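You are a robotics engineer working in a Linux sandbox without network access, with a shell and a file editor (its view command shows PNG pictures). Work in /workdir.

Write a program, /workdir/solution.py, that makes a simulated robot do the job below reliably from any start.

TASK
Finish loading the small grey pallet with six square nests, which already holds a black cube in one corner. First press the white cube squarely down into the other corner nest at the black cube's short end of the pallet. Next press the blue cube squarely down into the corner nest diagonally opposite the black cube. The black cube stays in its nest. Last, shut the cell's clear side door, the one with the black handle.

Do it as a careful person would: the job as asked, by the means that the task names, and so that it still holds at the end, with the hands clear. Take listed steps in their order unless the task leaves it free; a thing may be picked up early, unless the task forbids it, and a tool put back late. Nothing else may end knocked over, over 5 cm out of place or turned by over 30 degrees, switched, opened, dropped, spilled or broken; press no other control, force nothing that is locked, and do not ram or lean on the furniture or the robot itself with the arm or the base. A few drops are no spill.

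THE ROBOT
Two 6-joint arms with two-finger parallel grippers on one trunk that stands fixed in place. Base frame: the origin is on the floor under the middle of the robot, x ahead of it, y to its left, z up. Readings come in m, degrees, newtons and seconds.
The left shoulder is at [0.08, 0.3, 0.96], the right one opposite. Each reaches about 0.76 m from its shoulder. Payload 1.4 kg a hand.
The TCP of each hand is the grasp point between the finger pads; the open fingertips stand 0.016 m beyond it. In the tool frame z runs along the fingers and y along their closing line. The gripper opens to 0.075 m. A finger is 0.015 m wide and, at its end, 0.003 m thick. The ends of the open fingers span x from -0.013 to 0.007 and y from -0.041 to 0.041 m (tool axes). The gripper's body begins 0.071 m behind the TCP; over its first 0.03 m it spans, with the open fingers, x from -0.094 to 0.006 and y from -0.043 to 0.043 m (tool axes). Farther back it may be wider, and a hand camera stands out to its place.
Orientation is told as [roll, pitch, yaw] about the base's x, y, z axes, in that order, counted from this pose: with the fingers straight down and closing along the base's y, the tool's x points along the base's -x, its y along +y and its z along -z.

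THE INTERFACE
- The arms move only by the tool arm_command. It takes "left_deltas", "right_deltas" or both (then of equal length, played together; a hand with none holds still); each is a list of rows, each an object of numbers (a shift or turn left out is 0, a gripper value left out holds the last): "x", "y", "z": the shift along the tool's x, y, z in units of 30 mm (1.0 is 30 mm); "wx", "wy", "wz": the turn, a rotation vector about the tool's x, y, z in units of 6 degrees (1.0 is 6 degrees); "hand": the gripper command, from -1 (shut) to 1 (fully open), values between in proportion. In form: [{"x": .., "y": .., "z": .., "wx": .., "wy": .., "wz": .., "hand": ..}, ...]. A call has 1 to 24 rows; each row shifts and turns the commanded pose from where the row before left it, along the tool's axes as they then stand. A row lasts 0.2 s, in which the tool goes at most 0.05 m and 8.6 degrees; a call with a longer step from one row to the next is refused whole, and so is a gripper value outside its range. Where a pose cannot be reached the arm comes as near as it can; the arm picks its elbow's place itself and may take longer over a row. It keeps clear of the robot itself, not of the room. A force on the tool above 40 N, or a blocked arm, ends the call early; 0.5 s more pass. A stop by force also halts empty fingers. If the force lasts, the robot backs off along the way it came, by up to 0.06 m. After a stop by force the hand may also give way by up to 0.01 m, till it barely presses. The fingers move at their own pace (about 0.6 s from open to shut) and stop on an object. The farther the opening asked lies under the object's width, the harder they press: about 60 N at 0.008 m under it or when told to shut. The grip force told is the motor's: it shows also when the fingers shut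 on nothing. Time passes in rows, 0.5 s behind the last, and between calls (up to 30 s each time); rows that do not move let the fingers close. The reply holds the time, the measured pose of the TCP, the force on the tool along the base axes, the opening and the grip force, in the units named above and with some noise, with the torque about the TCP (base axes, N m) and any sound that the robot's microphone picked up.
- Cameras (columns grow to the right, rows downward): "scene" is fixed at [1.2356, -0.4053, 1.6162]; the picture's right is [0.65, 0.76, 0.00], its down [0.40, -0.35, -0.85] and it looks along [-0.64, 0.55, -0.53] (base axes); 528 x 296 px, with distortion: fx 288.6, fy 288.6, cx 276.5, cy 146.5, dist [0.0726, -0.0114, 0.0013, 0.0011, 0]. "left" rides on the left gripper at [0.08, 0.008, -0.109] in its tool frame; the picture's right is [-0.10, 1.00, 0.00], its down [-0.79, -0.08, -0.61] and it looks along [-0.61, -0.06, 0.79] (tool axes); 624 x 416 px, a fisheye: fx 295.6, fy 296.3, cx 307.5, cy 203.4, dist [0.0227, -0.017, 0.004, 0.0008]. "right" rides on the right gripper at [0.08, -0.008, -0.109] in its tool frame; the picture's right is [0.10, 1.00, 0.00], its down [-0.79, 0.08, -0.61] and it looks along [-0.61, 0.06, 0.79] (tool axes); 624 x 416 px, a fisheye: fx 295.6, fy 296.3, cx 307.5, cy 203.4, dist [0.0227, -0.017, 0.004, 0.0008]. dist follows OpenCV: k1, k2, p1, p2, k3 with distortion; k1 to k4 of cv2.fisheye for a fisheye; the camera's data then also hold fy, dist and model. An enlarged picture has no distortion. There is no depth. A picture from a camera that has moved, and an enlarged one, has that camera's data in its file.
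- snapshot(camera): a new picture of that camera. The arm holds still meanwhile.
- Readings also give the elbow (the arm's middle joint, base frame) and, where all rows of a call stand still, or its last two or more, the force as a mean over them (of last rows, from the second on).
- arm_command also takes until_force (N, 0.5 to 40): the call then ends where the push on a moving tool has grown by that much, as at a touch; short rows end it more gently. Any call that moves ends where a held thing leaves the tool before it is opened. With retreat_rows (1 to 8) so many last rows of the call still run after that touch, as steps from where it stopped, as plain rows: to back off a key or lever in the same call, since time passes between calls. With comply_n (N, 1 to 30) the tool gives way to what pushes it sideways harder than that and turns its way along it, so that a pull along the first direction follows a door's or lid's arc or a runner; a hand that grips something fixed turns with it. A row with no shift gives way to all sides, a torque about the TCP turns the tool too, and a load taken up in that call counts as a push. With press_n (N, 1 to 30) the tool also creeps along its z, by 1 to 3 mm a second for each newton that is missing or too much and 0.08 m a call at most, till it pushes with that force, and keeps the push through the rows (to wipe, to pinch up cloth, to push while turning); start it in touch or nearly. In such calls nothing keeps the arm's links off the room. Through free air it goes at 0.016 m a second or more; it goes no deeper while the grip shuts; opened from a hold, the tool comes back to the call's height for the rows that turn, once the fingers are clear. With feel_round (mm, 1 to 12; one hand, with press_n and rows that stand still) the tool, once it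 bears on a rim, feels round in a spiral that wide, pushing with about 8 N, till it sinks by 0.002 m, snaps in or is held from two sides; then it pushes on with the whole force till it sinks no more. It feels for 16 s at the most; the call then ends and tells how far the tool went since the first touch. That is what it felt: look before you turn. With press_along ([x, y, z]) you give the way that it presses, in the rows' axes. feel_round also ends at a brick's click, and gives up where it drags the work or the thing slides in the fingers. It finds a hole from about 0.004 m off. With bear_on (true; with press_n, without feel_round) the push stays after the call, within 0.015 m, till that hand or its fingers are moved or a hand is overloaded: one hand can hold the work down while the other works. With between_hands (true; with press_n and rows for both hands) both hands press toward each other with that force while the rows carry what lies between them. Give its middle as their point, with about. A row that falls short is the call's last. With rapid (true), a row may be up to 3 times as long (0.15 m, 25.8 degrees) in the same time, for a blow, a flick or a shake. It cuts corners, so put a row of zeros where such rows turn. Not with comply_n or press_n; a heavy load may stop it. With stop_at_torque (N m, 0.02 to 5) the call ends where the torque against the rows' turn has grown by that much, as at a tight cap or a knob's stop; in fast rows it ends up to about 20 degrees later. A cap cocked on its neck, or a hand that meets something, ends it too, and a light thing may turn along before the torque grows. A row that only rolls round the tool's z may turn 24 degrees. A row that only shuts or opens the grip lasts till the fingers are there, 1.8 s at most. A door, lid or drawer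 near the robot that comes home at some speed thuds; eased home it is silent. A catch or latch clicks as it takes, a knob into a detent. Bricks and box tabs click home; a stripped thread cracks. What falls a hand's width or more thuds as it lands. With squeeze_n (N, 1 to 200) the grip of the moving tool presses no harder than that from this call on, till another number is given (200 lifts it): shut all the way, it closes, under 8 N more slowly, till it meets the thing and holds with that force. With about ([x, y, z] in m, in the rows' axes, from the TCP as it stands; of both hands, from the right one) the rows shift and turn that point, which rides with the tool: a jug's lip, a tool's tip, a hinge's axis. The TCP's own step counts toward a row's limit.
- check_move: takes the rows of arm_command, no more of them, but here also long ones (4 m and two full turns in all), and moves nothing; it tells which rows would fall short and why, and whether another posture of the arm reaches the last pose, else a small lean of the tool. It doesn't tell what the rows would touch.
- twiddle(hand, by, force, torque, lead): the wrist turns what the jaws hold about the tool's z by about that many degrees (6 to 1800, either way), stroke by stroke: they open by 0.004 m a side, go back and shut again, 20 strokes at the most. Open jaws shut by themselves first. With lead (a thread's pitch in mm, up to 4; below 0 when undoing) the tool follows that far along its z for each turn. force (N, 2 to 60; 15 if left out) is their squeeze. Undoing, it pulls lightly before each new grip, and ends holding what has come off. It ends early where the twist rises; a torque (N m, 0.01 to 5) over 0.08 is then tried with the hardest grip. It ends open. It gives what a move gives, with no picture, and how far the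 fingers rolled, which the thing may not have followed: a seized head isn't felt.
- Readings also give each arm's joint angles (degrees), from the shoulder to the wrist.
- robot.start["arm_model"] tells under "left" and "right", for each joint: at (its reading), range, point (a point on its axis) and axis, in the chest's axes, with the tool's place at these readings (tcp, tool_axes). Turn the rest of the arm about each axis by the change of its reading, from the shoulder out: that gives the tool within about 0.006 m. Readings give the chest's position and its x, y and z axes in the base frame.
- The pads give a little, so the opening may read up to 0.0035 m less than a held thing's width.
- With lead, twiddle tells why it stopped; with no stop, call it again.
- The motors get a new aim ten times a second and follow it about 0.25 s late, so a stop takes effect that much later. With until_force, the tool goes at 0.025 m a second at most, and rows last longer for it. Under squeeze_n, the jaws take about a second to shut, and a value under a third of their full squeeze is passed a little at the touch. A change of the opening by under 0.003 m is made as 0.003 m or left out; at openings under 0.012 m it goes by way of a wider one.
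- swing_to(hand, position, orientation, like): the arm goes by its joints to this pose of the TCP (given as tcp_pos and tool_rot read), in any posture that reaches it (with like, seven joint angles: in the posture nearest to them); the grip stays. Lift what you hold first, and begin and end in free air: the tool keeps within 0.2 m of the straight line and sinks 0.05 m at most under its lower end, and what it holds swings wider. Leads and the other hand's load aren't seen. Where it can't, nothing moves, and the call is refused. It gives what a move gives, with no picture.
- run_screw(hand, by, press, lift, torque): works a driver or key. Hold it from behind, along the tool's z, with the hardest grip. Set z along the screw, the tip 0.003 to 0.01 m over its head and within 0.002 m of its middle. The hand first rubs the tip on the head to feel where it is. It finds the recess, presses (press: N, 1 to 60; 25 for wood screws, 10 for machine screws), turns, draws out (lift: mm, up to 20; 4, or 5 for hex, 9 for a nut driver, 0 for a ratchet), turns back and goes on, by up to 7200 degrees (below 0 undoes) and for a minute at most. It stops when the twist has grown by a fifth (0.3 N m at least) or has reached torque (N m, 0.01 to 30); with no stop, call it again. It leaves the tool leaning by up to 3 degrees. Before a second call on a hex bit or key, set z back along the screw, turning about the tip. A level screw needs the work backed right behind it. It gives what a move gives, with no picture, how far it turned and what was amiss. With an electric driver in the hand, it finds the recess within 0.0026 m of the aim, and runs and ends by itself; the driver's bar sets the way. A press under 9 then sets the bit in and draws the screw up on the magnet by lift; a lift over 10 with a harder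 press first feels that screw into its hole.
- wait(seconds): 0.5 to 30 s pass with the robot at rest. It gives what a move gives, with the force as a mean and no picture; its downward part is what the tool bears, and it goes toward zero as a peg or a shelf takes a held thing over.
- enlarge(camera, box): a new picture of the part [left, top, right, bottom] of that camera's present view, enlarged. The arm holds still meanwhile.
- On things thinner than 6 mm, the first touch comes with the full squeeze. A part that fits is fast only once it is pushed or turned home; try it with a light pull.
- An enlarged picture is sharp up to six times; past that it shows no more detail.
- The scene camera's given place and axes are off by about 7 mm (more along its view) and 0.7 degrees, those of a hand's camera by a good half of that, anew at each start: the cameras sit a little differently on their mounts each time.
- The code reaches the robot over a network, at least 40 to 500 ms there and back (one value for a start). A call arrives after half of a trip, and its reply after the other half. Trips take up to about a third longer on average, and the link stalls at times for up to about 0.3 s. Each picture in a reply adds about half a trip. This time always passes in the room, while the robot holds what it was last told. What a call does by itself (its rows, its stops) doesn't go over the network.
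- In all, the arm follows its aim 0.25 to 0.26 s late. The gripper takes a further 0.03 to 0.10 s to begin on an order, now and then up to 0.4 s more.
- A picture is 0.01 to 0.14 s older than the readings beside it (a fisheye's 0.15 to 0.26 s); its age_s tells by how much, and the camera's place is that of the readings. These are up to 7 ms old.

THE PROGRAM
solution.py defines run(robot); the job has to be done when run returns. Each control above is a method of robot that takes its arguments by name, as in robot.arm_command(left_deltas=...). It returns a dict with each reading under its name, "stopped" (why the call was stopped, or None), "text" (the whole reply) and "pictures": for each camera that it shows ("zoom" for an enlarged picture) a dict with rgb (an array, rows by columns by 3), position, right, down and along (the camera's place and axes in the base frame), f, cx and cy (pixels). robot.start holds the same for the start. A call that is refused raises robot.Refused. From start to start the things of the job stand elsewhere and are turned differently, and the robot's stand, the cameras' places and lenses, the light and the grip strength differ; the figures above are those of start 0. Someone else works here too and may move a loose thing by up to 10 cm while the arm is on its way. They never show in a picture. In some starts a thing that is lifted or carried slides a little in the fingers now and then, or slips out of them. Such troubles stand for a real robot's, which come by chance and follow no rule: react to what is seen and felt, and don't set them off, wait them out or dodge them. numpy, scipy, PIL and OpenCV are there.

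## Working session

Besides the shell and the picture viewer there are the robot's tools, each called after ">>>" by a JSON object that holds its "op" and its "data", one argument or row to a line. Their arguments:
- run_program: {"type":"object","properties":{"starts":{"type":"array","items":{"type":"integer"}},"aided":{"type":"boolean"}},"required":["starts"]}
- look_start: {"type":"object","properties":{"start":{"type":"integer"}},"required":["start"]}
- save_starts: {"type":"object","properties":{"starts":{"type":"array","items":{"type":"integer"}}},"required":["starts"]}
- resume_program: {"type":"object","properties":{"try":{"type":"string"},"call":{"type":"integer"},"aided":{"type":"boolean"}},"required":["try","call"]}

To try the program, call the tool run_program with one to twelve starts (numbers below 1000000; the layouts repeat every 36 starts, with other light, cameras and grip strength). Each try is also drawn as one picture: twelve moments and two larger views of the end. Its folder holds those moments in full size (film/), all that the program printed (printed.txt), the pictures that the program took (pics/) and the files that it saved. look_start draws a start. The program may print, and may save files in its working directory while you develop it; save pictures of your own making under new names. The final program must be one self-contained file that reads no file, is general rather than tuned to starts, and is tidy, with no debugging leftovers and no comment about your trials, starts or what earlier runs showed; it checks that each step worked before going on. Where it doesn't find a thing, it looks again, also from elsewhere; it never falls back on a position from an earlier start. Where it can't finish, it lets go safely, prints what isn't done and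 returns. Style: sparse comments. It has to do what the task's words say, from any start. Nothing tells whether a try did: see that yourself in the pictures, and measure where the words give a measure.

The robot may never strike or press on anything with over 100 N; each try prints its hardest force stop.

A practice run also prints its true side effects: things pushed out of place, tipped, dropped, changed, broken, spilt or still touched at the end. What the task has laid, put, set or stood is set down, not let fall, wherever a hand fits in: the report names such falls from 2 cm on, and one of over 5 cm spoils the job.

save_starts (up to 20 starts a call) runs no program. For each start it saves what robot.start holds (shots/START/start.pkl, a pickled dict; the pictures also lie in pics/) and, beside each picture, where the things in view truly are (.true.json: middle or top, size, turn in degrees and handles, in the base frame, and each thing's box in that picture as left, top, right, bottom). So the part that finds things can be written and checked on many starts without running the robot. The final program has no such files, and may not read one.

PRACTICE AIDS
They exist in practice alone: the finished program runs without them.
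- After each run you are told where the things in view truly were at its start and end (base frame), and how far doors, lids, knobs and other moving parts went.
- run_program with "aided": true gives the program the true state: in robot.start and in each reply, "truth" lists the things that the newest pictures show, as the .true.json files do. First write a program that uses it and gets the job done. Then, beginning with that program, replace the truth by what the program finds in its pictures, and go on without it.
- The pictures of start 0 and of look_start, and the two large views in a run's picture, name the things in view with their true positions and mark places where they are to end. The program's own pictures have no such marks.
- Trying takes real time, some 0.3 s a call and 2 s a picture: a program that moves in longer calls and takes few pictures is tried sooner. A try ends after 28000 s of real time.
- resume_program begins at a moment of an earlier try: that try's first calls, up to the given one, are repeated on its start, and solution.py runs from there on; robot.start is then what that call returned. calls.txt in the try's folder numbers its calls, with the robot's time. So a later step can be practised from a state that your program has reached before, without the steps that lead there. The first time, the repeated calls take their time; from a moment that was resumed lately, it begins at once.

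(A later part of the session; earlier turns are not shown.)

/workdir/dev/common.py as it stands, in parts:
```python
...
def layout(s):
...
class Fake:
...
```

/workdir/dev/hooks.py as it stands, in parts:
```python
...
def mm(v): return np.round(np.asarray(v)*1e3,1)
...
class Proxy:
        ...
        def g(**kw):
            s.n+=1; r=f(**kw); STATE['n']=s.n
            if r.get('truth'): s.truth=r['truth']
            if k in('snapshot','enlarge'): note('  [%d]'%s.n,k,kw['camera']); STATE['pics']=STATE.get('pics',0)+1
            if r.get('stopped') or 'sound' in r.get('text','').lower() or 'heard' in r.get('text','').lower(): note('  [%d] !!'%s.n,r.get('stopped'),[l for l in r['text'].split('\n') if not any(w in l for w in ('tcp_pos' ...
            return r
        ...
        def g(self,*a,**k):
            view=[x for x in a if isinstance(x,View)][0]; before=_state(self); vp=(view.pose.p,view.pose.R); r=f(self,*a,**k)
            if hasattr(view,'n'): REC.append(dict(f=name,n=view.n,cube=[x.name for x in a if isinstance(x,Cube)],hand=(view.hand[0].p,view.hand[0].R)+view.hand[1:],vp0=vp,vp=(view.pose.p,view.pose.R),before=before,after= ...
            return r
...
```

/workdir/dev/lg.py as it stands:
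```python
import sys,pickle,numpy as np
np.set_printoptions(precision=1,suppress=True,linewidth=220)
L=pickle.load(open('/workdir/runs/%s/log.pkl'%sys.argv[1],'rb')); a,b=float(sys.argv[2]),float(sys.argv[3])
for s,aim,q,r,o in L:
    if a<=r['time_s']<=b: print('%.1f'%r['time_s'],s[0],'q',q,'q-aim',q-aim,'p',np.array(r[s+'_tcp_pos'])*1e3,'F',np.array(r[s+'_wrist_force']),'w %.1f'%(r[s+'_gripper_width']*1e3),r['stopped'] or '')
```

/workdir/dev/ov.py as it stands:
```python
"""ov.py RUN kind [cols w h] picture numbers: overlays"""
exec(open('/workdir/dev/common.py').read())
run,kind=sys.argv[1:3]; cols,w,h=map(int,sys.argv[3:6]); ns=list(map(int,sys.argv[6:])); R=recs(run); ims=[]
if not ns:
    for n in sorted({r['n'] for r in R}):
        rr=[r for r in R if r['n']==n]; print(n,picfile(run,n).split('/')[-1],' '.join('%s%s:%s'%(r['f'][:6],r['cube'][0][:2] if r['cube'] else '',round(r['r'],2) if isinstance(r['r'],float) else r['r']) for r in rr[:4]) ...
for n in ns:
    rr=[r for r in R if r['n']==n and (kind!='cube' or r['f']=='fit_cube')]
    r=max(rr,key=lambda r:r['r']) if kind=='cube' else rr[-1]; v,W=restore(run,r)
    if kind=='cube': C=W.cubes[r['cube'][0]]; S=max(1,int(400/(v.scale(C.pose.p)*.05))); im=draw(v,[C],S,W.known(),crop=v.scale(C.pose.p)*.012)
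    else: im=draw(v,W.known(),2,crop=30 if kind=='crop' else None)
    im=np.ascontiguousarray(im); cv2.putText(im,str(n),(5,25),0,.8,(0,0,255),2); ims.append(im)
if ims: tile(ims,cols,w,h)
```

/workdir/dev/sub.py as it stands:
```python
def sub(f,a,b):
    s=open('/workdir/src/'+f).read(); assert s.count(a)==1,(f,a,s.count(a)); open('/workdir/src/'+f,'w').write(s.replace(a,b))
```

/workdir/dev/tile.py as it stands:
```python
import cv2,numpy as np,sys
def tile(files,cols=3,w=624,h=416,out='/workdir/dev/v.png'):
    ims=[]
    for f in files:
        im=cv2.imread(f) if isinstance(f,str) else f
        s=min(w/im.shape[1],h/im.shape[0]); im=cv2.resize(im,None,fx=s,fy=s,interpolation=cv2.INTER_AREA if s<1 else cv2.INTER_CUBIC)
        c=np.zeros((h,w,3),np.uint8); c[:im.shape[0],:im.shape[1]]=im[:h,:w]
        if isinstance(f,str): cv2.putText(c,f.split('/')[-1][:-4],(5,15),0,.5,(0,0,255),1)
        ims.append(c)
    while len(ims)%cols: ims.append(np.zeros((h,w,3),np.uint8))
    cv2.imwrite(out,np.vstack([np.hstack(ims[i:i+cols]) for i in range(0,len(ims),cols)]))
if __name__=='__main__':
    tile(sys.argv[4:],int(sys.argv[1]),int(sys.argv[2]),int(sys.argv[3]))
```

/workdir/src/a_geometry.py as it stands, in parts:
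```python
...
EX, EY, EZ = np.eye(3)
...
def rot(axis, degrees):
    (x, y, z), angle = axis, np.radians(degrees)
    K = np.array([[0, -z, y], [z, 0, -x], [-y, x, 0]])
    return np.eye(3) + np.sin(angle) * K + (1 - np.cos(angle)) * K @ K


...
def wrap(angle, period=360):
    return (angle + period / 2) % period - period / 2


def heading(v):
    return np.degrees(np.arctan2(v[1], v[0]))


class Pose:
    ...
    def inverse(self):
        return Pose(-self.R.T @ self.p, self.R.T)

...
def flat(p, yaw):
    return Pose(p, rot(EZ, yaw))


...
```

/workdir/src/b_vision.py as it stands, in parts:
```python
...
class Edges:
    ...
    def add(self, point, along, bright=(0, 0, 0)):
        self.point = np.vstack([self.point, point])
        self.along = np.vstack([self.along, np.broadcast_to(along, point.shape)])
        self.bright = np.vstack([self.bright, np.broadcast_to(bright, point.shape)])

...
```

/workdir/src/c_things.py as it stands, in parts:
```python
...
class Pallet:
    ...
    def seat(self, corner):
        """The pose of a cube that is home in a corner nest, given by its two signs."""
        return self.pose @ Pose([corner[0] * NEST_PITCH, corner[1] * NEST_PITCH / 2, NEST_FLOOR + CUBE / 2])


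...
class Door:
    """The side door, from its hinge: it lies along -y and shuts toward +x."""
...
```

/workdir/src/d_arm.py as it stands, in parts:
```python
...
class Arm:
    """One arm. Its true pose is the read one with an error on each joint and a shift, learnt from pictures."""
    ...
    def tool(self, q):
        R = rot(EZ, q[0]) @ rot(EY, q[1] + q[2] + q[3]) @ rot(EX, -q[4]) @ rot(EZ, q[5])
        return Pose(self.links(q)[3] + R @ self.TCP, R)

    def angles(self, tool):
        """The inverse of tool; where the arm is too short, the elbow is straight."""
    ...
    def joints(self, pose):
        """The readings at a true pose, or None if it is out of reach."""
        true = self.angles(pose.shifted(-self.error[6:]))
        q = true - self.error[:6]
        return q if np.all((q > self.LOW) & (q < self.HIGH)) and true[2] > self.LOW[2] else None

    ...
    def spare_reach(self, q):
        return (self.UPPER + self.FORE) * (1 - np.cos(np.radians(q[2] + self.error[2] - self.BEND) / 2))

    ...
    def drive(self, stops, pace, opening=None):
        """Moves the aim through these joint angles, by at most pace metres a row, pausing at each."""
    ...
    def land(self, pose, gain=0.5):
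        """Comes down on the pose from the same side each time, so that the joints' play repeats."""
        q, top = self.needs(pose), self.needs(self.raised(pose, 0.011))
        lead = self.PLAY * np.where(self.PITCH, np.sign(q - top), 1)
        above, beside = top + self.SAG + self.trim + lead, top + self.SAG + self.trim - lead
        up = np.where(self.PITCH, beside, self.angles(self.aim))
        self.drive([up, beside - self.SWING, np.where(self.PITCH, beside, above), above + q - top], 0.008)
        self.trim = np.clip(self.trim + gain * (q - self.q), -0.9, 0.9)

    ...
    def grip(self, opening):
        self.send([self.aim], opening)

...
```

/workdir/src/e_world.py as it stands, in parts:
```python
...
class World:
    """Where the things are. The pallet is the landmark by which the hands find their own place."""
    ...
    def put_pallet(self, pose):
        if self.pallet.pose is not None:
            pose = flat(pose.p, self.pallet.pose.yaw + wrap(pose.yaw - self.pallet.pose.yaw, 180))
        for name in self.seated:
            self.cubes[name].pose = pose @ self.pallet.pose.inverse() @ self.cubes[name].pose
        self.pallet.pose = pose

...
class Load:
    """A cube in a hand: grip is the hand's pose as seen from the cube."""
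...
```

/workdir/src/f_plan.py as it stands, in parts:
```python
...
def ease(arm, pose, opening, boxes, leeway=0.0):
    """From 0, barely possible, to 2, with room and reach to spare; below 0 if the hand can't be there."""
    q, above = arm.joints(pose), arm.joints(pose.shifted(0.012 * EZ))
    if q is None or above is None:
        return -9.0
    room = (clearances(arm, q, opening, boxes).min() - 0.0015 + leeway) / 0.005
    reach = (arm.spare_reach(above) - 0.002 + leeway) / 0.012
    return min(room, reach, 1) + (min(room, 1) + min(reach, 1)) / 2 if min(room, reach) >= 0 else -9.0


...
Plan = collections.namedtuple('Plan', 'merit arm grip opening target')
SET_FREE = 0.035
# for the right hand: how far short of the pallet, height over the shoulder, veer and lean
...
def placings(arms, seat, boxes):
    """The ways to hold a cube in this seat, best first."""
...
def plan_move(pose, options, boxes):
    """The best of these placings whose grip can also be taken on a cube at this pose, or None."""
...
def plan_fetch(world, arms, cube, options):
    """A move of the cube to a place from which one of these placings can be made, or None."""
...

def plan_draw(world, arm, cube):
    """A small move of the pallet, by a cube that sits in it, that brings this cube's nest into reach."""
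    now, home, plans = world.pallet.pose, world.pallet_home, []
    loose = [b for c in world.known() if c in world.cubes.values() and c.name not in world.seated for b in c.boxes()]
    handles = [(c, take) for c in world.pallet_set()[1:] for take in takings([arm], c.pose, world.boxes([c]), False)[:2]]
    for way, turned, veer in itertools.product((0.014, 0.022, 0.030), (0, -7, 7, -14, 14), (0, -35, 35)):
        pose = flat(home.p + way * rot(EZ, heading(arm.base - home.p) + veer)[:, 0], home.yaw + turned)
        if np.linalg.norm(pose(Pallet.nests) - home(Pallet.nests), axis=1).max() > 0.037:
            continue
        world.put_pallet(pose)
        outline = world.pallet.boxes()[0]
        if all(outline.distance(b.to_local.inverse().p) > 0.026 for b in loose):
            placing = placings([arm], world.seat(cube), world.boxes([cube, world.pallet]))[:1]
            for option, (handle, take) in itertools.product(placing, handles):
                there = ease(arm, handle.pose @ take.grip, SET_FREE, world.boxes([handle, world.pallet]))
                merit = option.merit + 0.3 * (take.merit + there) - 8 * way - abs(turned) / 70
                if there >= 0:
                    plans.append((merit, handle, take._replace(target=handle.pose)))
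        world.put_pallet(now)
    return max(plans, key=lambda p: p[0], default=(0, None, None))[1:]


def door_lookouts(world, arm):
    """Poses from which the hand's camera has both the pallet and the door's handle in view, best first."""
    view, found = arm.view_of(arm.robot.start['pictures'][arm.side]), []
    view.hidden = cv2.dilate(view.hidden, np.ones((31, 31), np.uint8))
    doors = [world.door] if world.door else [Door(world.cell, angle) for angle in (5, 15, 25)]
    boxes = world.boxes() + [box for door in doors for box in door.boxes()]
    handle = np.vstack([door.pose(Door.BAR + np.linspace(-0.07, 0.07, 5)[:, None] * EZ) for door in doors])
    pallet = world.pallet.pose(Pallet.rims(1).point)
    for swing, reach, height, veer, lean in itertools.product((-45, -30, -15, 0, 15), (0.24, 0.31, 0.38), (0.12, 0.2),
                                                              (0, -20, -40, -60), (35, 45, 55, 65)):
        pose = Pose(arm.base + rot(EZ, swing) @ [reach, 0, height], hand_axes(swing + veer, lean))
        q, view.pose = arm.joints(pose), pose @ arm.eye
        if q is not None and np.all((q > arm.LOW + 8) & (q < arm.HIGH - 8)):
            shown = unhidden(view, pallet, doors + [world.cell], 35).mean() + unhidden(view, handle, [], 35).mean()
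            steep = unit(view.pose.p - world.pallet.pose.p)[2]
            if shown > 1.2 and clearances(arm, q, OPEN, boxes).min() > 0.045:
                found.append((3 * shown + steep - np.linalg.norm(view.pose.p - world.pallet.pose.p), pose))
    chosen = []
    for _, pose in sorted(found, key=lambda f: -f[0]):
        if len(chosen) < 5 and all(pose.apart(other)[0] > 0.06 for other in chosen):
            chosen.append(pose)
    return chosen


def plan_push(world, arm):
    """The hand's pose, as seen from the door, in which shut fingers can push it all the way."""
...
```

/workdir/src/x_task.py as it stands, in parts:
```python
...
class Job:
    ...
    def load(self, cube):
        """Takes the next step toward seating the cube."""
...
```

View /workdir/runs/021_start25/film.png

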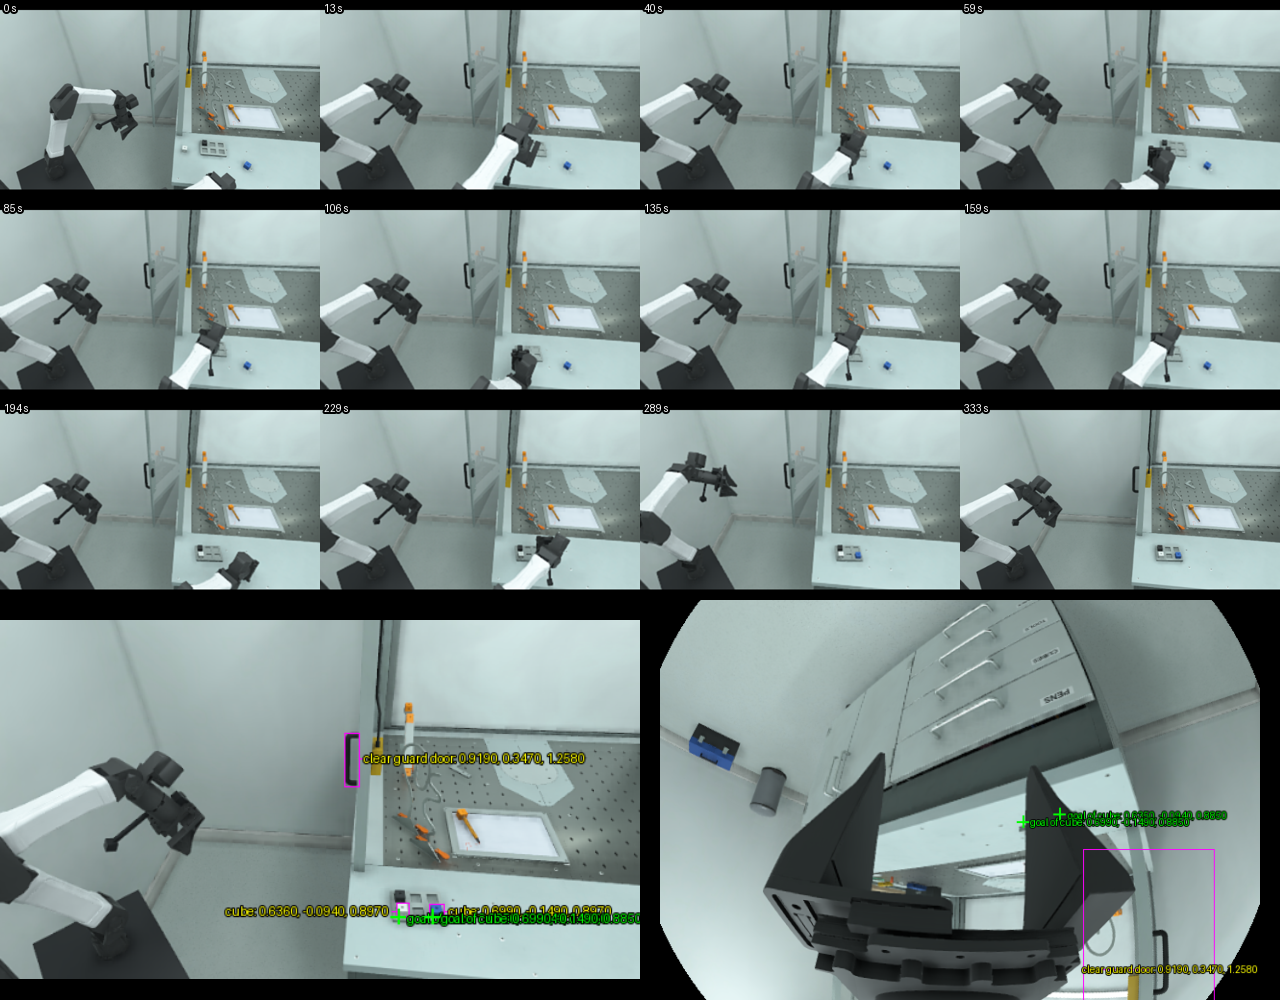

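```bash
cd /workdir && python3 dev/ov.py 021_start25 full 3 420 280 | head -40; python3 dev/lg.py 021_start25 28 125
```

```text
3 007_right.png lock:True find_b:None find_c:None fit_cuwh:0.83
4 012_right.png lock:True fit_cuwh:0.9
5 015_right.png lock:True fit_cuwh:0.77
6 016_zoom.png fit_cuwh:0.75
7 018_right.png lock:True fit_cuwh:0.93
8 020_right.png lock:True
9 021_zoom.png fit_cuwh:0.48 fit_cuwh:0.91 fit_cuwh:0.64 fit_cuwh:0.97
10 024_right.png lock:True
11 025_zoom.png fit_cuwh:0.97
12 027_right.png lock:True fit_cuwh:0.65 fit_cuwh:0.75 fit_cuwh:0.69
13 030_right.png lock:True
14 033_right.png lock:False
15 043_right.png lock:True find_c:None fit_cuwh:0.86 fit_cuwh:0.0
16 047_right.png lock:True fit_cuwh:0.94
17 050_right.png lock:True fit_cuwh:0.6
18 051_zoom.png fit_cuwh:0.81
19 053_right.png lock:True fit_cuwh:0.55
20 056_right.png lock:True fit_cuwh:0.9
21 058_right.png lock:True
22 059_zoom.png fit_cuwh:0.9
23 061_right.png lock:True
24 063_zoom.png fit_cuwh:0.93
25 065_right.png lock:True fit_cuwh:0.61 fit_cuwh:0.83 fit_cuwh:0.74
26 068_right.png lock:True fit_cuwh:0.0 fit_cuwh:0.0 fit_cuwh:0.76
27 069_right.png lock:True
28 072_right.png lock:False
29 082_right.png lock:False lock:True find_c:None fit_cuwh:0.83
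30 086_right.png lock:True fit_cuwh:0.91
31 089_right.png lock:True fit_cuwh:0.67
32 090_zoom.png fit_cuwh:0.87
33 092_right.png lock:True fit_cuwh:0.67
34 094_right.png lock:True
35 095_zoom.png fit_cuwh:0.62 fit_cuwh:0.95 fit_cuwh:0.82 fit_cuwh:0.74
36 098_right.png lock:True
37 099_zoom.png fit_cuwh:0.92
38 101_right.png lock:True fit_cuwh:0.72
39 104_right.png lock:True fit_cuwh:0.79
40 106_right.png lock:True fit_cuwh:0.93
41 114_right.png lock:True fit_cuwh:0.87
42 115_zoom.png fit_cuwh:0.78
28.8 r q [ 25.7  42.9  75.7   6.6  13.  -12.9] q-aim [-0.1 -0.4 -1.   0.9 -0.3 -0.1] p [600.7  -8.7 916.8] F [-0.2 -0.8  1.3] w 45.9 
30.2 r q [ 25.8  42.9  75.7   6.6  13.  -12.7] q-aim [-0.1 -0.4 -1.1  1.  -0.3  0.1] p [600.4  -8.2 916.7] F [-0.5  0.2  1.5] w 24.1 
34.5 r q [ 13.5  50.4  59.4  10.5  28.7 -20.8] q-aim [ 0.2 -0.8  0.3  0.  -0.7  0.3] p [676.3 -83.9 951.8] F [-2.9  0.9  0. ] w 24.1 
39.5 r q [ 13.   50.9  61.9   8.   29.5 -21.5] q-aim [-0.2 -0.5 -0.7  0.5 -0.  -0.2] p [675.6 -88.1 934.9] F [-0.7 -0.6  1.5] w 24.1 
42.0 r q [ 13.   50.5  58.9  11.4  29.2 -21.4] q-aim [ 0.   0.9 -0.6  0.5 -0.3  0.1] p [676.9 -88.8 951.6] F [-2.7 -0.3 -2.3] w 24.1 
47.1 r q [ 11.5  32.6 104.7 -28.8  33.6 -15.4] q-aim [-0.  -0.6 -0.3  0.3 -0.1  0.1] p [ 599.  -107.1  933.1] F [-0.4 -0.8  1.7] w 24.1 
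51.6 r q [ 11.6  33.7 105.3 -30.3  33.5 -15.5] q-aim [-0.1 -0.3 -0.6  0.5 -0.2 -0. ] p [ 598.5 -106.3  923.9] F [ 1.2 -0.7  1.1] w 24.1 
53.3 r q [ 11.5  34.2 105.6 -31.9  33.7 -15.5] q-aim [-0.2 -0.6 -0.7  0.2 -0.1 -0.1] p [ 599.6 -106.5  921.8] F [-0.6 -0.4  1.8] w 24.1 
54.8 r q [ 11.5  34.1 105.6 -31.7  33.6 -15.6] q-aim [-0.  -0.1  0.1  0.1 -0.1 -0. ] p [ 600.  -106.8  922.8] F [-1.1 -0.4 -0.2] w 24.1 
55.9 r q [ 11.4  34.1 105.5 -31.7  33.6 -15.6] q-aim [-0.1 -0.1  0.   0.2 -0.  -0. ] p [ 600.1 -107.1  922.8] F [-1. -1.  1.] w 43.9 
58.6 r q [ 11.1  25.8 108.3 -26.6  33.7 -15.6] q-aim [ 0.3  1.  -0.3 -0.9 -0.6  0.3] p [ 582.5 -113.5  964.3] F [ 3.9  2.4 -2. ] w 43.9 
61.7 r q [ 16.2  25.2  59.3  60.    5.4 -11.1] q-aim [-0.6  0.2  0.4 -0.3  0.6 -0.7] p [ 513.9 -160.9 1060.9] F [-0.6 -1.2 -2.8] w 43.9 
63.0 r q [ 16.4  25.2  59.3  60.    4.9 -10.9] q-aim [-0.3  0.3  0.3 -0.3  0.1 -0.4] p [ 513.7 -160.3 1060.8] F [-0.4 -0.1 -1.9] w 74.9 
65.7 r q [ 16.4  25.3  59.1  60.2   4.9 -10.8] q-aim [-0.3  0.3  0.2 -0.1  0.1 -0.3] p [ 513.7 -160.2 1061.1] F [ 1.8  1.2 -0.3] w 45.9 
68.0 r q [ 12.3  31.2  82.9  17.4  26.7 -26.9] q-aim [ 0.  -0.8 -0.2  0.3 -0.2  0.2] p [ 587.3 -126.6  957.8] F [0.  0.6 1.9] w 45.9 
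72.4 r q [ 14.4  37.3  79.2  13.9  24.8 -25. ] q-aim [-0.2 -0.6 -0.6  0.6 -0.2 -0.1] p [ 606.2 -106.   933. ] F [-0.3 -1.   2. ] w 45.9 
77.2 r q [ 14.6  37.4  79.   13.9  25.2 -25.2] q-aim [-0.2 -0.6 -0.6  0.5 -0.1 -0. ] p [ 605.7 -102.6  933.5] F [-1.2  0.4  1.3] w 45.9 
79.8 r q [ 14.6  38.2  81.7  10.5  25.2 -25.2] q-aim [-0.2 -0.9 -0.3  0.6 -0.2  0. ] p [ 604.5 -102.9  915.9] F [-0.3 -0.2  1.6] w 45.9 
81.3 r q [ 14.6  38.4  81.7  10.6  25.4 -25.4] q-aim [-0.2 -0.7 -0.3  0.6  0.1 -0.2] p [ 604.1 -102.8  914.4] F [-3.2 -1.   1. ] w 24.1 
84.8 r q [ 14.4  60.   36.6  34.1  25.6 -25.4] q-aim [-0.1 -0.6  0.9 -0.5 -0.3 -0.4] p [675.1 -85.8 941.9] F [-10.9  -2.   -3.5] w 24.1 
88.8 r q [ 14.2  59.9  39.9  30.7  25.7 -25.4] q-aim [-0.3  1.   0.1  0.3 -0.5 -0.3] p [677.2 -86.8 929.2] F [ 4.6  0.4 -0.6] w 24.1 
94.0 r q [ 13.2  50.7  61.3   9.2  30.3 -22.2] q-aim [-0.2 -0.9 -0.2  0.5 -0.4 -0.2] p [673.  -84.9 939.2] F [-0.5 -0.2  1.9] w 24.1 
99.5 r q [ 10.7  31.7 105.8 -28.8  35.7 -16.6] q-aim [-0.3 -0.6 -0.2  0.3  0.3 -0.2] p [ 594.2 -110.8  935.6] F [-0.4 -0.2  1.5] w 24.1 
104.2 r q [ 11.   32.6 106.3 -30.9  35.6 -16.5] q-aim [-0.2 -0.9 -0.1 -0.1 -0.2 -0.3] p [ 594.5 -108.1  930.4] F [-0.9 -0.8  2.4] w 24.1 
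106.3 r q [ 10.9  33.7 106.6 -34.2  36.4 -16.4] q-aim [-0.3 -1.4 -0.6 -1.   0.6 -0.3] p [ 597.4 -106.2  929.2] F [-1.9 -1.   4. ] w 24.1 
108.2 r q [ 10.8  33.6 106.5 -34.1  36.4 -16.5] q-aim [-0.2 -0.1  0.1  0.1 -0.  -0.1] p [ 598.3 -107.8  930.8] F [ 0.1 -0.4  0. ] w 24.1 
109.4 r q [ 10.7  33.6 106.4 -34.1  36.5 -16.6] q-aim [-0.2 -0.1  0.   0.1  0.1 -0.1] p [ 598.3 -107.7  930.7] F [-0.1 -0.3  0.8] w 43.9 
112.1 r q [ 10.4  25.2 108.9 -28.3  36.6 -16.9] q-aim [ 0.3  0.9 -0.5 -0.2 -0.6 -0. ] p [ 580.5 -114.1  971.9] F [ 4.   1.8 -0.7] w 43.9 
115.2 r q [ 16.5  24.8  61.1  58.6   5.1 -11. ] q-aim [-0.4 -0.8  1.8 -1.4  0.1 -0.4] p [ 513.9 -159.1 1056. ] F [-2.5 -0.8 -1.7] w 43.9 
116.3 r q [ 16.6  24.8  61.   59.    4.9 -11. ] q-aim [-0.3 -0.9  1.7 -1.1 -0.  -0.5] p [ 512.5 -159.1 1056.7] F [-4.1 -1.9 -3.1] w 74.9 
119.8 r q [ 16.6  24.9  60.9  58.9   5.1 -11. ] q-aim [-0.3 -0.7  1.6 -1.1  0.1 -0.5] p [ 513.2 -158.9 1056. ] F [ 1.1  0.1 -0.5] w 45.9 
122.5 r q [  8.5  39.   65.5  42.2  35.4 -47.8] q-aim [ 0.2 -0.6 -0.4  0.6 -0.6  0. ] p [ 583.  -151.7  955. ] F [-2.   0.5  2. ] w 45.9 
```

```bash
cd /workdir && python3 dev/ov.py 021_start25 cube 4 320 320 9 11 12 22 24 25 26 35; cp dev/v.png dev/v1.png; python3 dev/ov.py 021_start25 full 3 500 333 13 14 26 27 28 29
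```

```text
(no output)
```

View /workdir/dev/v1.png

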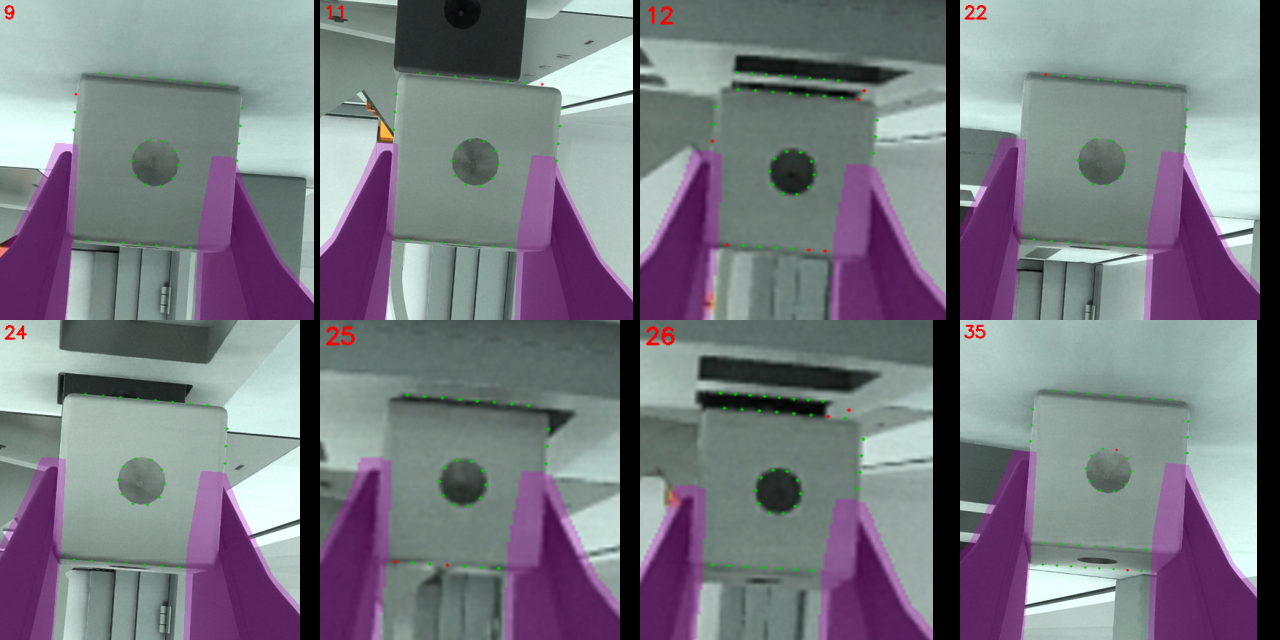

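View /workdir/dev/v.png

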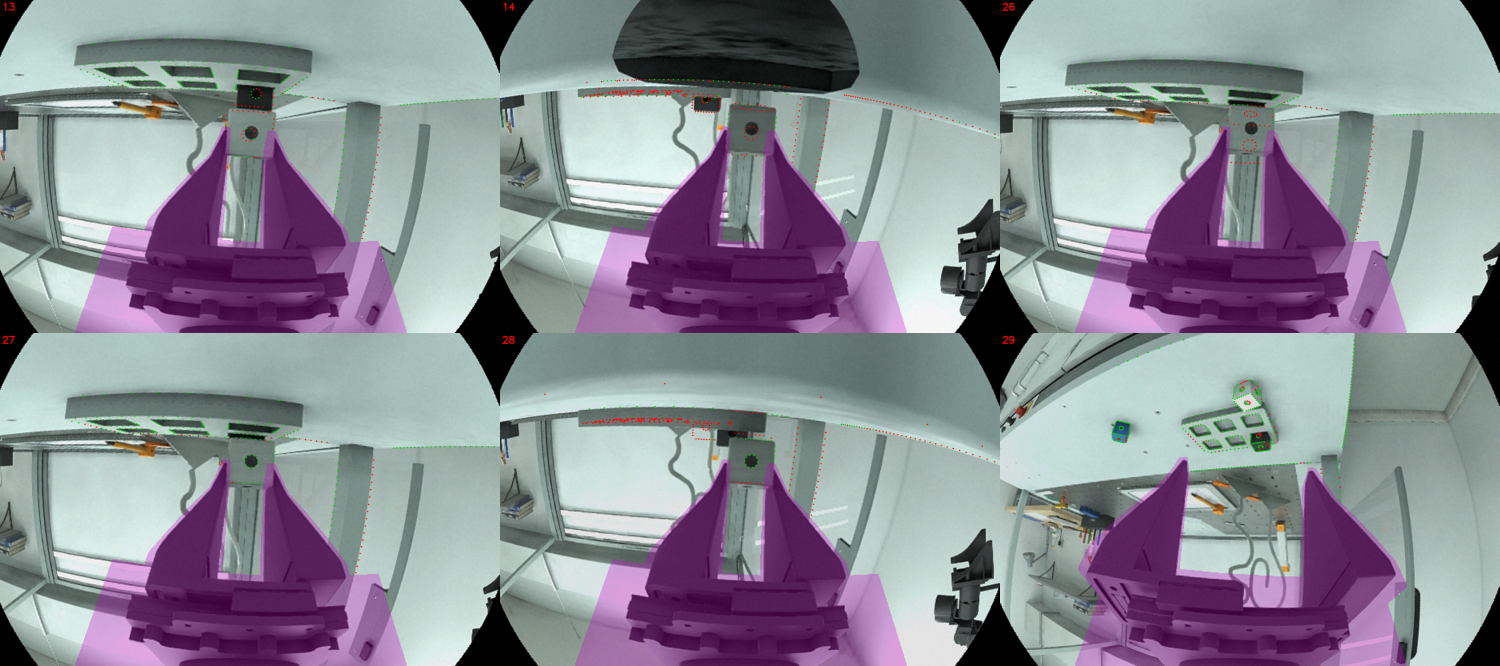

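```bash
cd /workdir && cat dev/t14.py dev/sub.py dev/build.py
```

```text
exec(open('/workdir/dev/common.py').read())
def world(s,dx=0):
    L=layout(s); r=Fake(s); W=World(r); W.pallet.pose=W.pallet_home=L['pal']; W.cell.pose=L['cell']; W.door=Door(W.cell,12); W.corners={'black':(-1,1),'white':(-1,-1),'blue':(1,-1)}
    W.cubes['black'].pose=W.pallet.seat((-1,1)); W.cubes['white'].pose=L['white']; W.cubes['blue'].pose=L['blue']; W.seated={'black'}; arms=[Arm(r,'right'),Arm(r,'left')]
    for A in arms: A.error[6]=dx
    return W,arms
def desc(p,C):
    if p is None: return 'none'.ljust(26)
    H=C.pose@p.grip; return '%s m%4.1f l%2.0f a%2.0f az%4.0f k%3.0f o%2.0f'%(p.arm.side[0],p.merit,np.degrees(np.arccos(-H.R[2,2])),np.hypot(*p.grip.p[:2])*1e3,heading(H.R[:,1])-90,wrap(heading(p.grip.R[:,1]),90),p.opening*1e3)
if __name__=='__main__':
  t=time.time()
  for s in ([int(a) for a in sys.argv[2:]] or range(36)):
    W,arms=world(s,float(sys.argv[1])); out='%2d'%s
    for n in ('white','blue'):
        C=W.cubes[n]; opts=placings(arms[:1],W.seat(C),W.boxes([C,W.pallet])); out+=' | %4.1f '%(opts[0].merit if opts else -9)
        if not opts or opts[0].merit<.6:
            h,p=plan_draw(W,arms[0],C); out+='DRAW '
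            if p: 
                out+='%s %s %s %.0f '%(h.name,desc(p,h),mm(p.target.p-h.pose.p)[:2],wrap(p.target.yaw-h.pose.yaw)); W.put_pallet(p.target@h.pose.inverse()@W.pallet.pose); opts=placings(arms[:1],W.seat(C),W.boxes([C,W.pallet])); out+='-> %.1f '%opts[0].merit
        p=plan_move(C.pose,opts,W.boxes([C])); out+=desc(p,C)
        if p is None or p.merit<1:
            p=plan_fetch(W,arms,C,opts); out+=' FETCH '+desc(p,C)
            if p: out+=' %s %.0f '%(mm(p.target.p-C.pose.p)[:2],wrap(p.target.yaw-C.pose.yaw)); C.pose=p.target; out+=desc(plan_move(C.pose,opts,W.boxes([C])),C)
        C.pose=W.seat(C); W.seated.add(n)
    try: P=plan_push(W,arms[1]); out+=' | %s %.0f %.0f'%(np.round(P([0,0,.016])[1:],2),heading(P.R[:,1])-90,np.degrees(np.arccos(-P.R[2,2])))
    except Trouble: out+=' | NODOOR'
    print(out)
  print((time.time()-t)/36)
def sub(f,a,b):
    s=open('/workdir/src/'+f).read(); assert s.count(a)==1,(f,a,s.count(a)); open('/workdir/src/'+f,'w').write(s.replace(a,b))
import sys,glob,re
final='final' in sys.argv
extra=[a for a in sys.argv[1:] if a.endswith('.py')]
files=sorted(glob.glob('/workdir/src/[a-w]_*.py' if extra else '/workdir/src/*.py'))
s=''.join(open(f).read() for f in files)
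if final: s=''.join(l for l in s.splitlines(True) if not l.rstrip().endswith('#dev'))
else: s+='\n\n'+open('/workdir/dev/hooks.py').read()+''.join('\n\n'+open(f).read() for f in extra)+'\n\nrun=logged(run)\n'
open('/workdir/solution.py','w').write(s); compile(s,'solution.py','exec'); print(len(s.splitlines()),'lines')
```

```bash
cd /workdir && cat > dev/e1.py <<'E'
exec(open('dev/sub.py').read())
sub('d_arm.py','''        up = np.where(self.PITCH, beside, self.angles(self.aim))
        self.drive([up, beside - self.SWING, np.where(self.PITCH, beside, above), above + q - top], 0.008)
''','''        up = [np.where(self.PITCH, beside, self.angles(self.aim))] * (self.pose.p[2] < pose.p[2] + 0.008)
        self.drive(up + [beside - self.SWING, np.where(self.PITCH, beside, above), above + q - top], 0.008)
''')
sub('d_arm.py','''(self.pose.p[2] < pose.p[2] + 0.008)''','''bool(self.pose.p[2] < pose.p[2] + 0.008)''')
sub('f_plan.py','''(arm.spare_reach(above) - 0.002 + leeway) / 0.012''','''(arm.spare_reach(above) - 0.003 + leeway) / 0.03''')
s=open('src/f_plan.py').read(); a=s.index('def plan_draw'); b=s.index('def door_lookouts')
s=s[:a]+'''def plan_draw(world, arm, cube):
    """Where to slide the pallet, by the cube held in it, if that makes this cube's nest much easier to reach."""
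    now, home, plans = world.pallet.pose, world.pallet_home, []
    hand, handle = now.inverse() @ arm.pose, arm.load.cube
    loose = [c.pose.p for c in world.cubes.values() if c.pose and c.name not in world.seated and c is not handle]

    def merit(pose):
        world.put_pallet(pose)
        boxes = world.boxes([cube, handle, world.pallet])
        options = placings([arm], world.seat(cube), boxes)
        there, room = ease(arm, pose @ hand, SET_FREE, boxes, 0.003), world.pallet.boxes()[0].distance
        clear = all(room(p) > 0.026 for p in loose)
        world.put_pallet(now)
        return options[0].merit + 0.2 * there if options and there >= 0 and clear else -9.0

    as_it_is = merit(now)
    if as_it_is > 1.5:
        return None
    for way, turned, veer in itertools.product((0.014, 0.022, 0.030), (0, -7, 7, -14, 14), (0, -35, 35)):
        pose = flat(home.p + way * rot(EZ, heading(arm.base - home.p) + veer)[:, 0], home.yaw + turned)
        if np.linalg.norm(pose(Pallet.nests) - home(Pallet.nests), axis=1).max() < 0.037:
            plans.append((merit(pose) - 12 * way - abs(turned) / 70, pose))
    best, pose = max(plans, key=lambda p: p[0])
    return pose if best > as_it_is + 0.2 else None


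'''+s[b:]
open('src/f_plan.py','w').write(s)
E
python3 dev/e1.py
cat > dev/t14.py <<'E'
exec(open('/workdir/dev/common.py').read())
def world(s,dx=0):
    L=layout(s); r=Fake(s); W=World(r); W.pallet.pose=W.pallet_home=L['pal']; W.cell.pose=L['cell']; W.door=Door(W.cell,12); W.corners={'black':(-1,1),'white':(-1,-1),'blue':(1,-1)}
    W.cubes['black'].pose=W.pallet.seat((-1,1)); W.cubes['white'].pose=L['white']; W.cubes['blue'].pose=L['blue']; W.seated={'black'}; arms=[Arm(r,'right'),Arm(r,'left')]
    for A in arms: A.error[6]=dx
    return W,arms
def desc(p,C):
    if p is None: return 'none'.ljust(26)
    H=C.pose@p.grip; return '%s m%4.1f l%2.0f p%2.0f k%2.0f o%2.0f e%2.0f/%2.0f'%(p.arm.side[0],p.merit,np.degrees(np.arccos(-H.R[2,2])),-np.hypot(*p.grip([0,0,.0158])[:2])*1e3*np.sign(-p.grip([0,0,.0158])[:2]@p.grip.R[:2,2]),wrap(heading(p.grip.R[:,1]),90),p.opening*1e3,p.arm.joints(H)[2],p.arm.joints(p.target@p.grip)[2])
if __name__=='__main__':
  t=time.time()
  for s in ([int(a) for a in sys.argv[2:]] or range(36)):
    W,arms=world(s,float(sys.argv[1])); out='%2d'%s
    for n in ('white','blue'):
        C=W.cubes[n]; opts=placings(arms[:1],W.seat(C),W.boxes([C,W.pallet])); out+=' | %3.1f '%(opts[0].merit if opts else -9)
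        p=plan_move(C.pose,opts,W.boxes([C]))
        if p is None or p.merit<FETCH_BELOW:
            f=plan_fetch(W,arms,C,opts); out+='(%s)F '%(p and round(p.merit,1))+desc(f,C)+' '
            if f: out+='%.0f,%.0f '%(mm(np.linalg.norm(f.target.p-C.pose.p)),wrap(f.target.yaw-C.pose.yaw)); C.pose=f.target; p=plan_move(C.pose,opts,W.boxes([C]))
        out+=desc(p,C)
        C.pose=p.target if p else W.seat(C)
        if n=='white' and p:
            A=arms[0]; A.read=A.tool(A.joints(p.target@p.grip)); A.load=Load(C,A); g=plan_draw(W,A,W.cubes['blue']); A.load=None; W.seated.add(n)
            if g: out+=' DRAW %s %.0f'%(mm(g.p-W.pallet.pose.p)[:2].round(),wrap(g.yaw-W.pallet.pose.yaw)); W.put_pallet(g)
        W.seated.add(n)
    try: plan_push(W,arms[1])
    except Trouble: out+=' | NODOOR'
    print(out)
  print((time.time()-t)/36)
E
sed -i 's/^SET_FREE = 0.035/SET_FREE, FETCH_BELOW = 0.035, 1.9/' src/f_plan.py
python3 dev/t14.py 0
```

```text
 0 | 2.4 r m 4.3 l48 p 7 k 0 o46 e62/67 | 2.0 r m 4.0 l55 p 7 k 0 o46 e66/57
 1 | 2.4 r m 3.9 l55 p 7 k 0 o46 e76/75 DRAW [-22.  -2.] -14 | 2.3 (None)F r m-0.4 l55 p 7 k36 o55 e46/89 101,0 r m 4.3 l48 p 7 k-0 o46 e60/60
 2 | 2.4 r m 4.4 l41 p 7 k 0 o46 e100/80 | 2.4 r m 3.7 l55 p 7 k 0 o46 e53/80
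 3 | 2.4 r m 4.4 l45 p 7 k 0 o46 e61/70 | 2.2 r m 3.5 l55 p 7 k-0 o46 e50/66
 4 | 2.4 r m 4.4 l41 p 7 k 0 o46 e75/59 | 2.1 r m 4.1 l53 p 7 k-0 o46 e66/60
 5 | 2.4 r m 4.4 l45 p 7 k 0 o46 e57/74 | 2.2 r m 4.2 l51 p 7 k 0 o46 e60/62
 6 | 2.4 r m 4.4 l41 p 7 k 0 o46 e83/77 | 2.4 r m 4.0 l55 p 7 k 0 o46 e59/82
 7 | 2.4 r m 4.4 l41 p 7 k-0 o46 e70/73 | 2.3 r m 2.9 l55 p 7 k-0 o46 e40/75
 8 | 2.4 (None)F r m-1.4 l57 p-1 k-24 o53 e36/92 111,0 r m 4.4 l45 p 7 k-0 o46 e58/61 | 2.0 r m 2.7 l57 p 3 k-0 o46 e43/65
 9 | 2.2 r m 3.9 l57 p 7 k 0 o46 e67/73 DRAW [-14.  -4.] -14 | 2.2 (None)F r m-0.6 l55 p 7 k24 o53 e34/78 73,0 r m 4.2 l51 p 7 k 0 o46 e58/58
10 | 2.4 r m 4.2 l51 p 7 k 0 o46 e62/92 | 2.4 r m 2.2 l57 p 7 k 0 o46 e36/84
11 | 2.4 r m 4.0 l55 p 7 k 0 o46 e65/84 | 2.1 r m 1.9 l57 p 3 k 0 o46 e34/68
12 | 2.4 r m 4.4 l45 p 7 k-0 o46 e66/65 | 2.1 r m 2.8 l55 p 7 k 0 o46 e40/61
13 | 2.4 r m 4.4 l41 p 7 k 0 o46 e80/77 | 2.4 r m 4.1 l53 p 7 k 0 o46 e57/79
14 | 2.4 r m 4.4 l45 p 7 k-0 o46 e59/67 | 2.2 (None)F r m 0.1 l59 p-1 k-24 o53 e59/83 64,-15 r m 4.2 l51 p 7 k-0 o46 e59/59
15 | 2.4 r m 4.4 l41 p 7 k 0 o46 e79/78 | 2.4 r m 4.2 l51 p 7 k 0 o46 e60/77
16 | 2.3 (None)F l m 0.7 l48 p 7 k-36 o55 e68/89 109,-15 r m 4.3 l45 p 7 k-0 o46 e59/57 | 2.2 r m 3.8 l55 p 7 k 0 o46 e55/67
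17 | 2.4 r m 4.4 l41 p 7 k-0 o46 e99/61 | 2.0 r m 2.6 l55 p 7 k 0 o46 e34/59
18 | 2.4 r m 4.4 l45 p 7 k-0 o46 e89/66 | 2.1 r m 4.1 l53 p 7 k 0 o46 e64/58
19 | 2.2 r m 3.8 l55 p 7 k-0 o46 e55/70 DRAW [-13.  -4.] -14 | 2.2 (None)F r m-0.6 l55 p 7 k36 o55 e42/90 104,0 r m 4.2 l51 p 7 k 0 o46 e67/59
20 | 2.4 r m 4.4 l41 p 7 k 0 o46 e62/77 | 2.4 r m 4.1 l51 p 7 k-0 o46 e56/76
21 | 2.4 r m 4.4 l41 p 7 k 0 o46 e73/76 | 2.4 r m 4.2 l51 p 7 k 0 o46 e60/74
22 | 2.2 r m 4.2 l51 p 7 k-0 o46 e66/61 | 1.6 (1.7)F r m-0.3 l55 p 7 k12 o50 e31/61 53,15 r m 3.5 l57 p 3 k 0 o46 e67/55
23 | 2.4 r m 4.4 l45 p 7 k 0 o46 e65/74 | 2.4 r m 3.2 l57 p 7 k-0 o46 e47/80
24 | 2.4 r m 4.2 l51 p 7 k 0 o46 e59/70 | 2.0 r m 3.1 l55 p 7 k-0 o46 e45/59
25 | 1.7 r m 3.5 l55 p 7 k 0 o46 e78/51 DRAW [-21.  -6.] -14 | 1.9 r m 2.1 l57 p-1 k-0 o46 e36/61
26 | 1.8 r m 2.6 l57 p 7 k 0 o46 e46/56 DRAW [-22.  -2.] -14 | 1.6 r m 2.2 l57 p-1 k-0 o46 e44/57
27 | 2.2 r m 4.2 l51 p 7 k 0 o46 e70/59 DRAW [-14.  -4.] -14 | 2.1 r m 3.0 l57 p 7 k 0 o46 e44/67
28 | 2.4 (None)F r m-2.2 l51 p-1 k-36 o40 e39/86 90,0 r m 4.4 l41 p 7 k-0 o46 e69/78 | 2.4 r m 4.1 l53 p 7 k-0 o46 e57/80
29 | 2.4 r m 4.3 l48 p 7 k 0 o46 e61/79 | 2.2 (None)F r m-0.0 l55 p 7 k24 o53 e46/82 74,0 r m 4.2 l51 p 7 k-0 o46 e59/62
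30 | 2.4 r m 4.1 l53 p 7 k 0 o46 e107/78 | 2.0 r m 4.0 l55 p 7 k-0 o46 e72/58
31 | 2.3 r m 4.2 l51 p 7 k-0 o46 e60/67 | 1.9 r m 2.8 l57 p 3 k 0 o46 e45/62
32 | 2.4 r m 4.4 l41 p 7 k 0 o46 e88/70 | 2.3 r m 3.6 l57 p 7 k 0 o46 e53/76
33 | 2.4 r m 4.4 l45 p 7 k 0 o46 e67/62 | 2.0 r m 2.4 l55 p 3 k 0 o46 e33/60
34 | 2.4 r m 3.2 l55 p-1 k 0 o46 e51/93 | 2.4 r m 3.1 l55 p 7 k-0 o46 e44/78
35 | 2.4 r m 3.7 l57 p 3 k 0 o46 e75/101 | 2.4 r m 4.4 l45 p 7 k 0 o46 e57/64
1.1180392569965787
```

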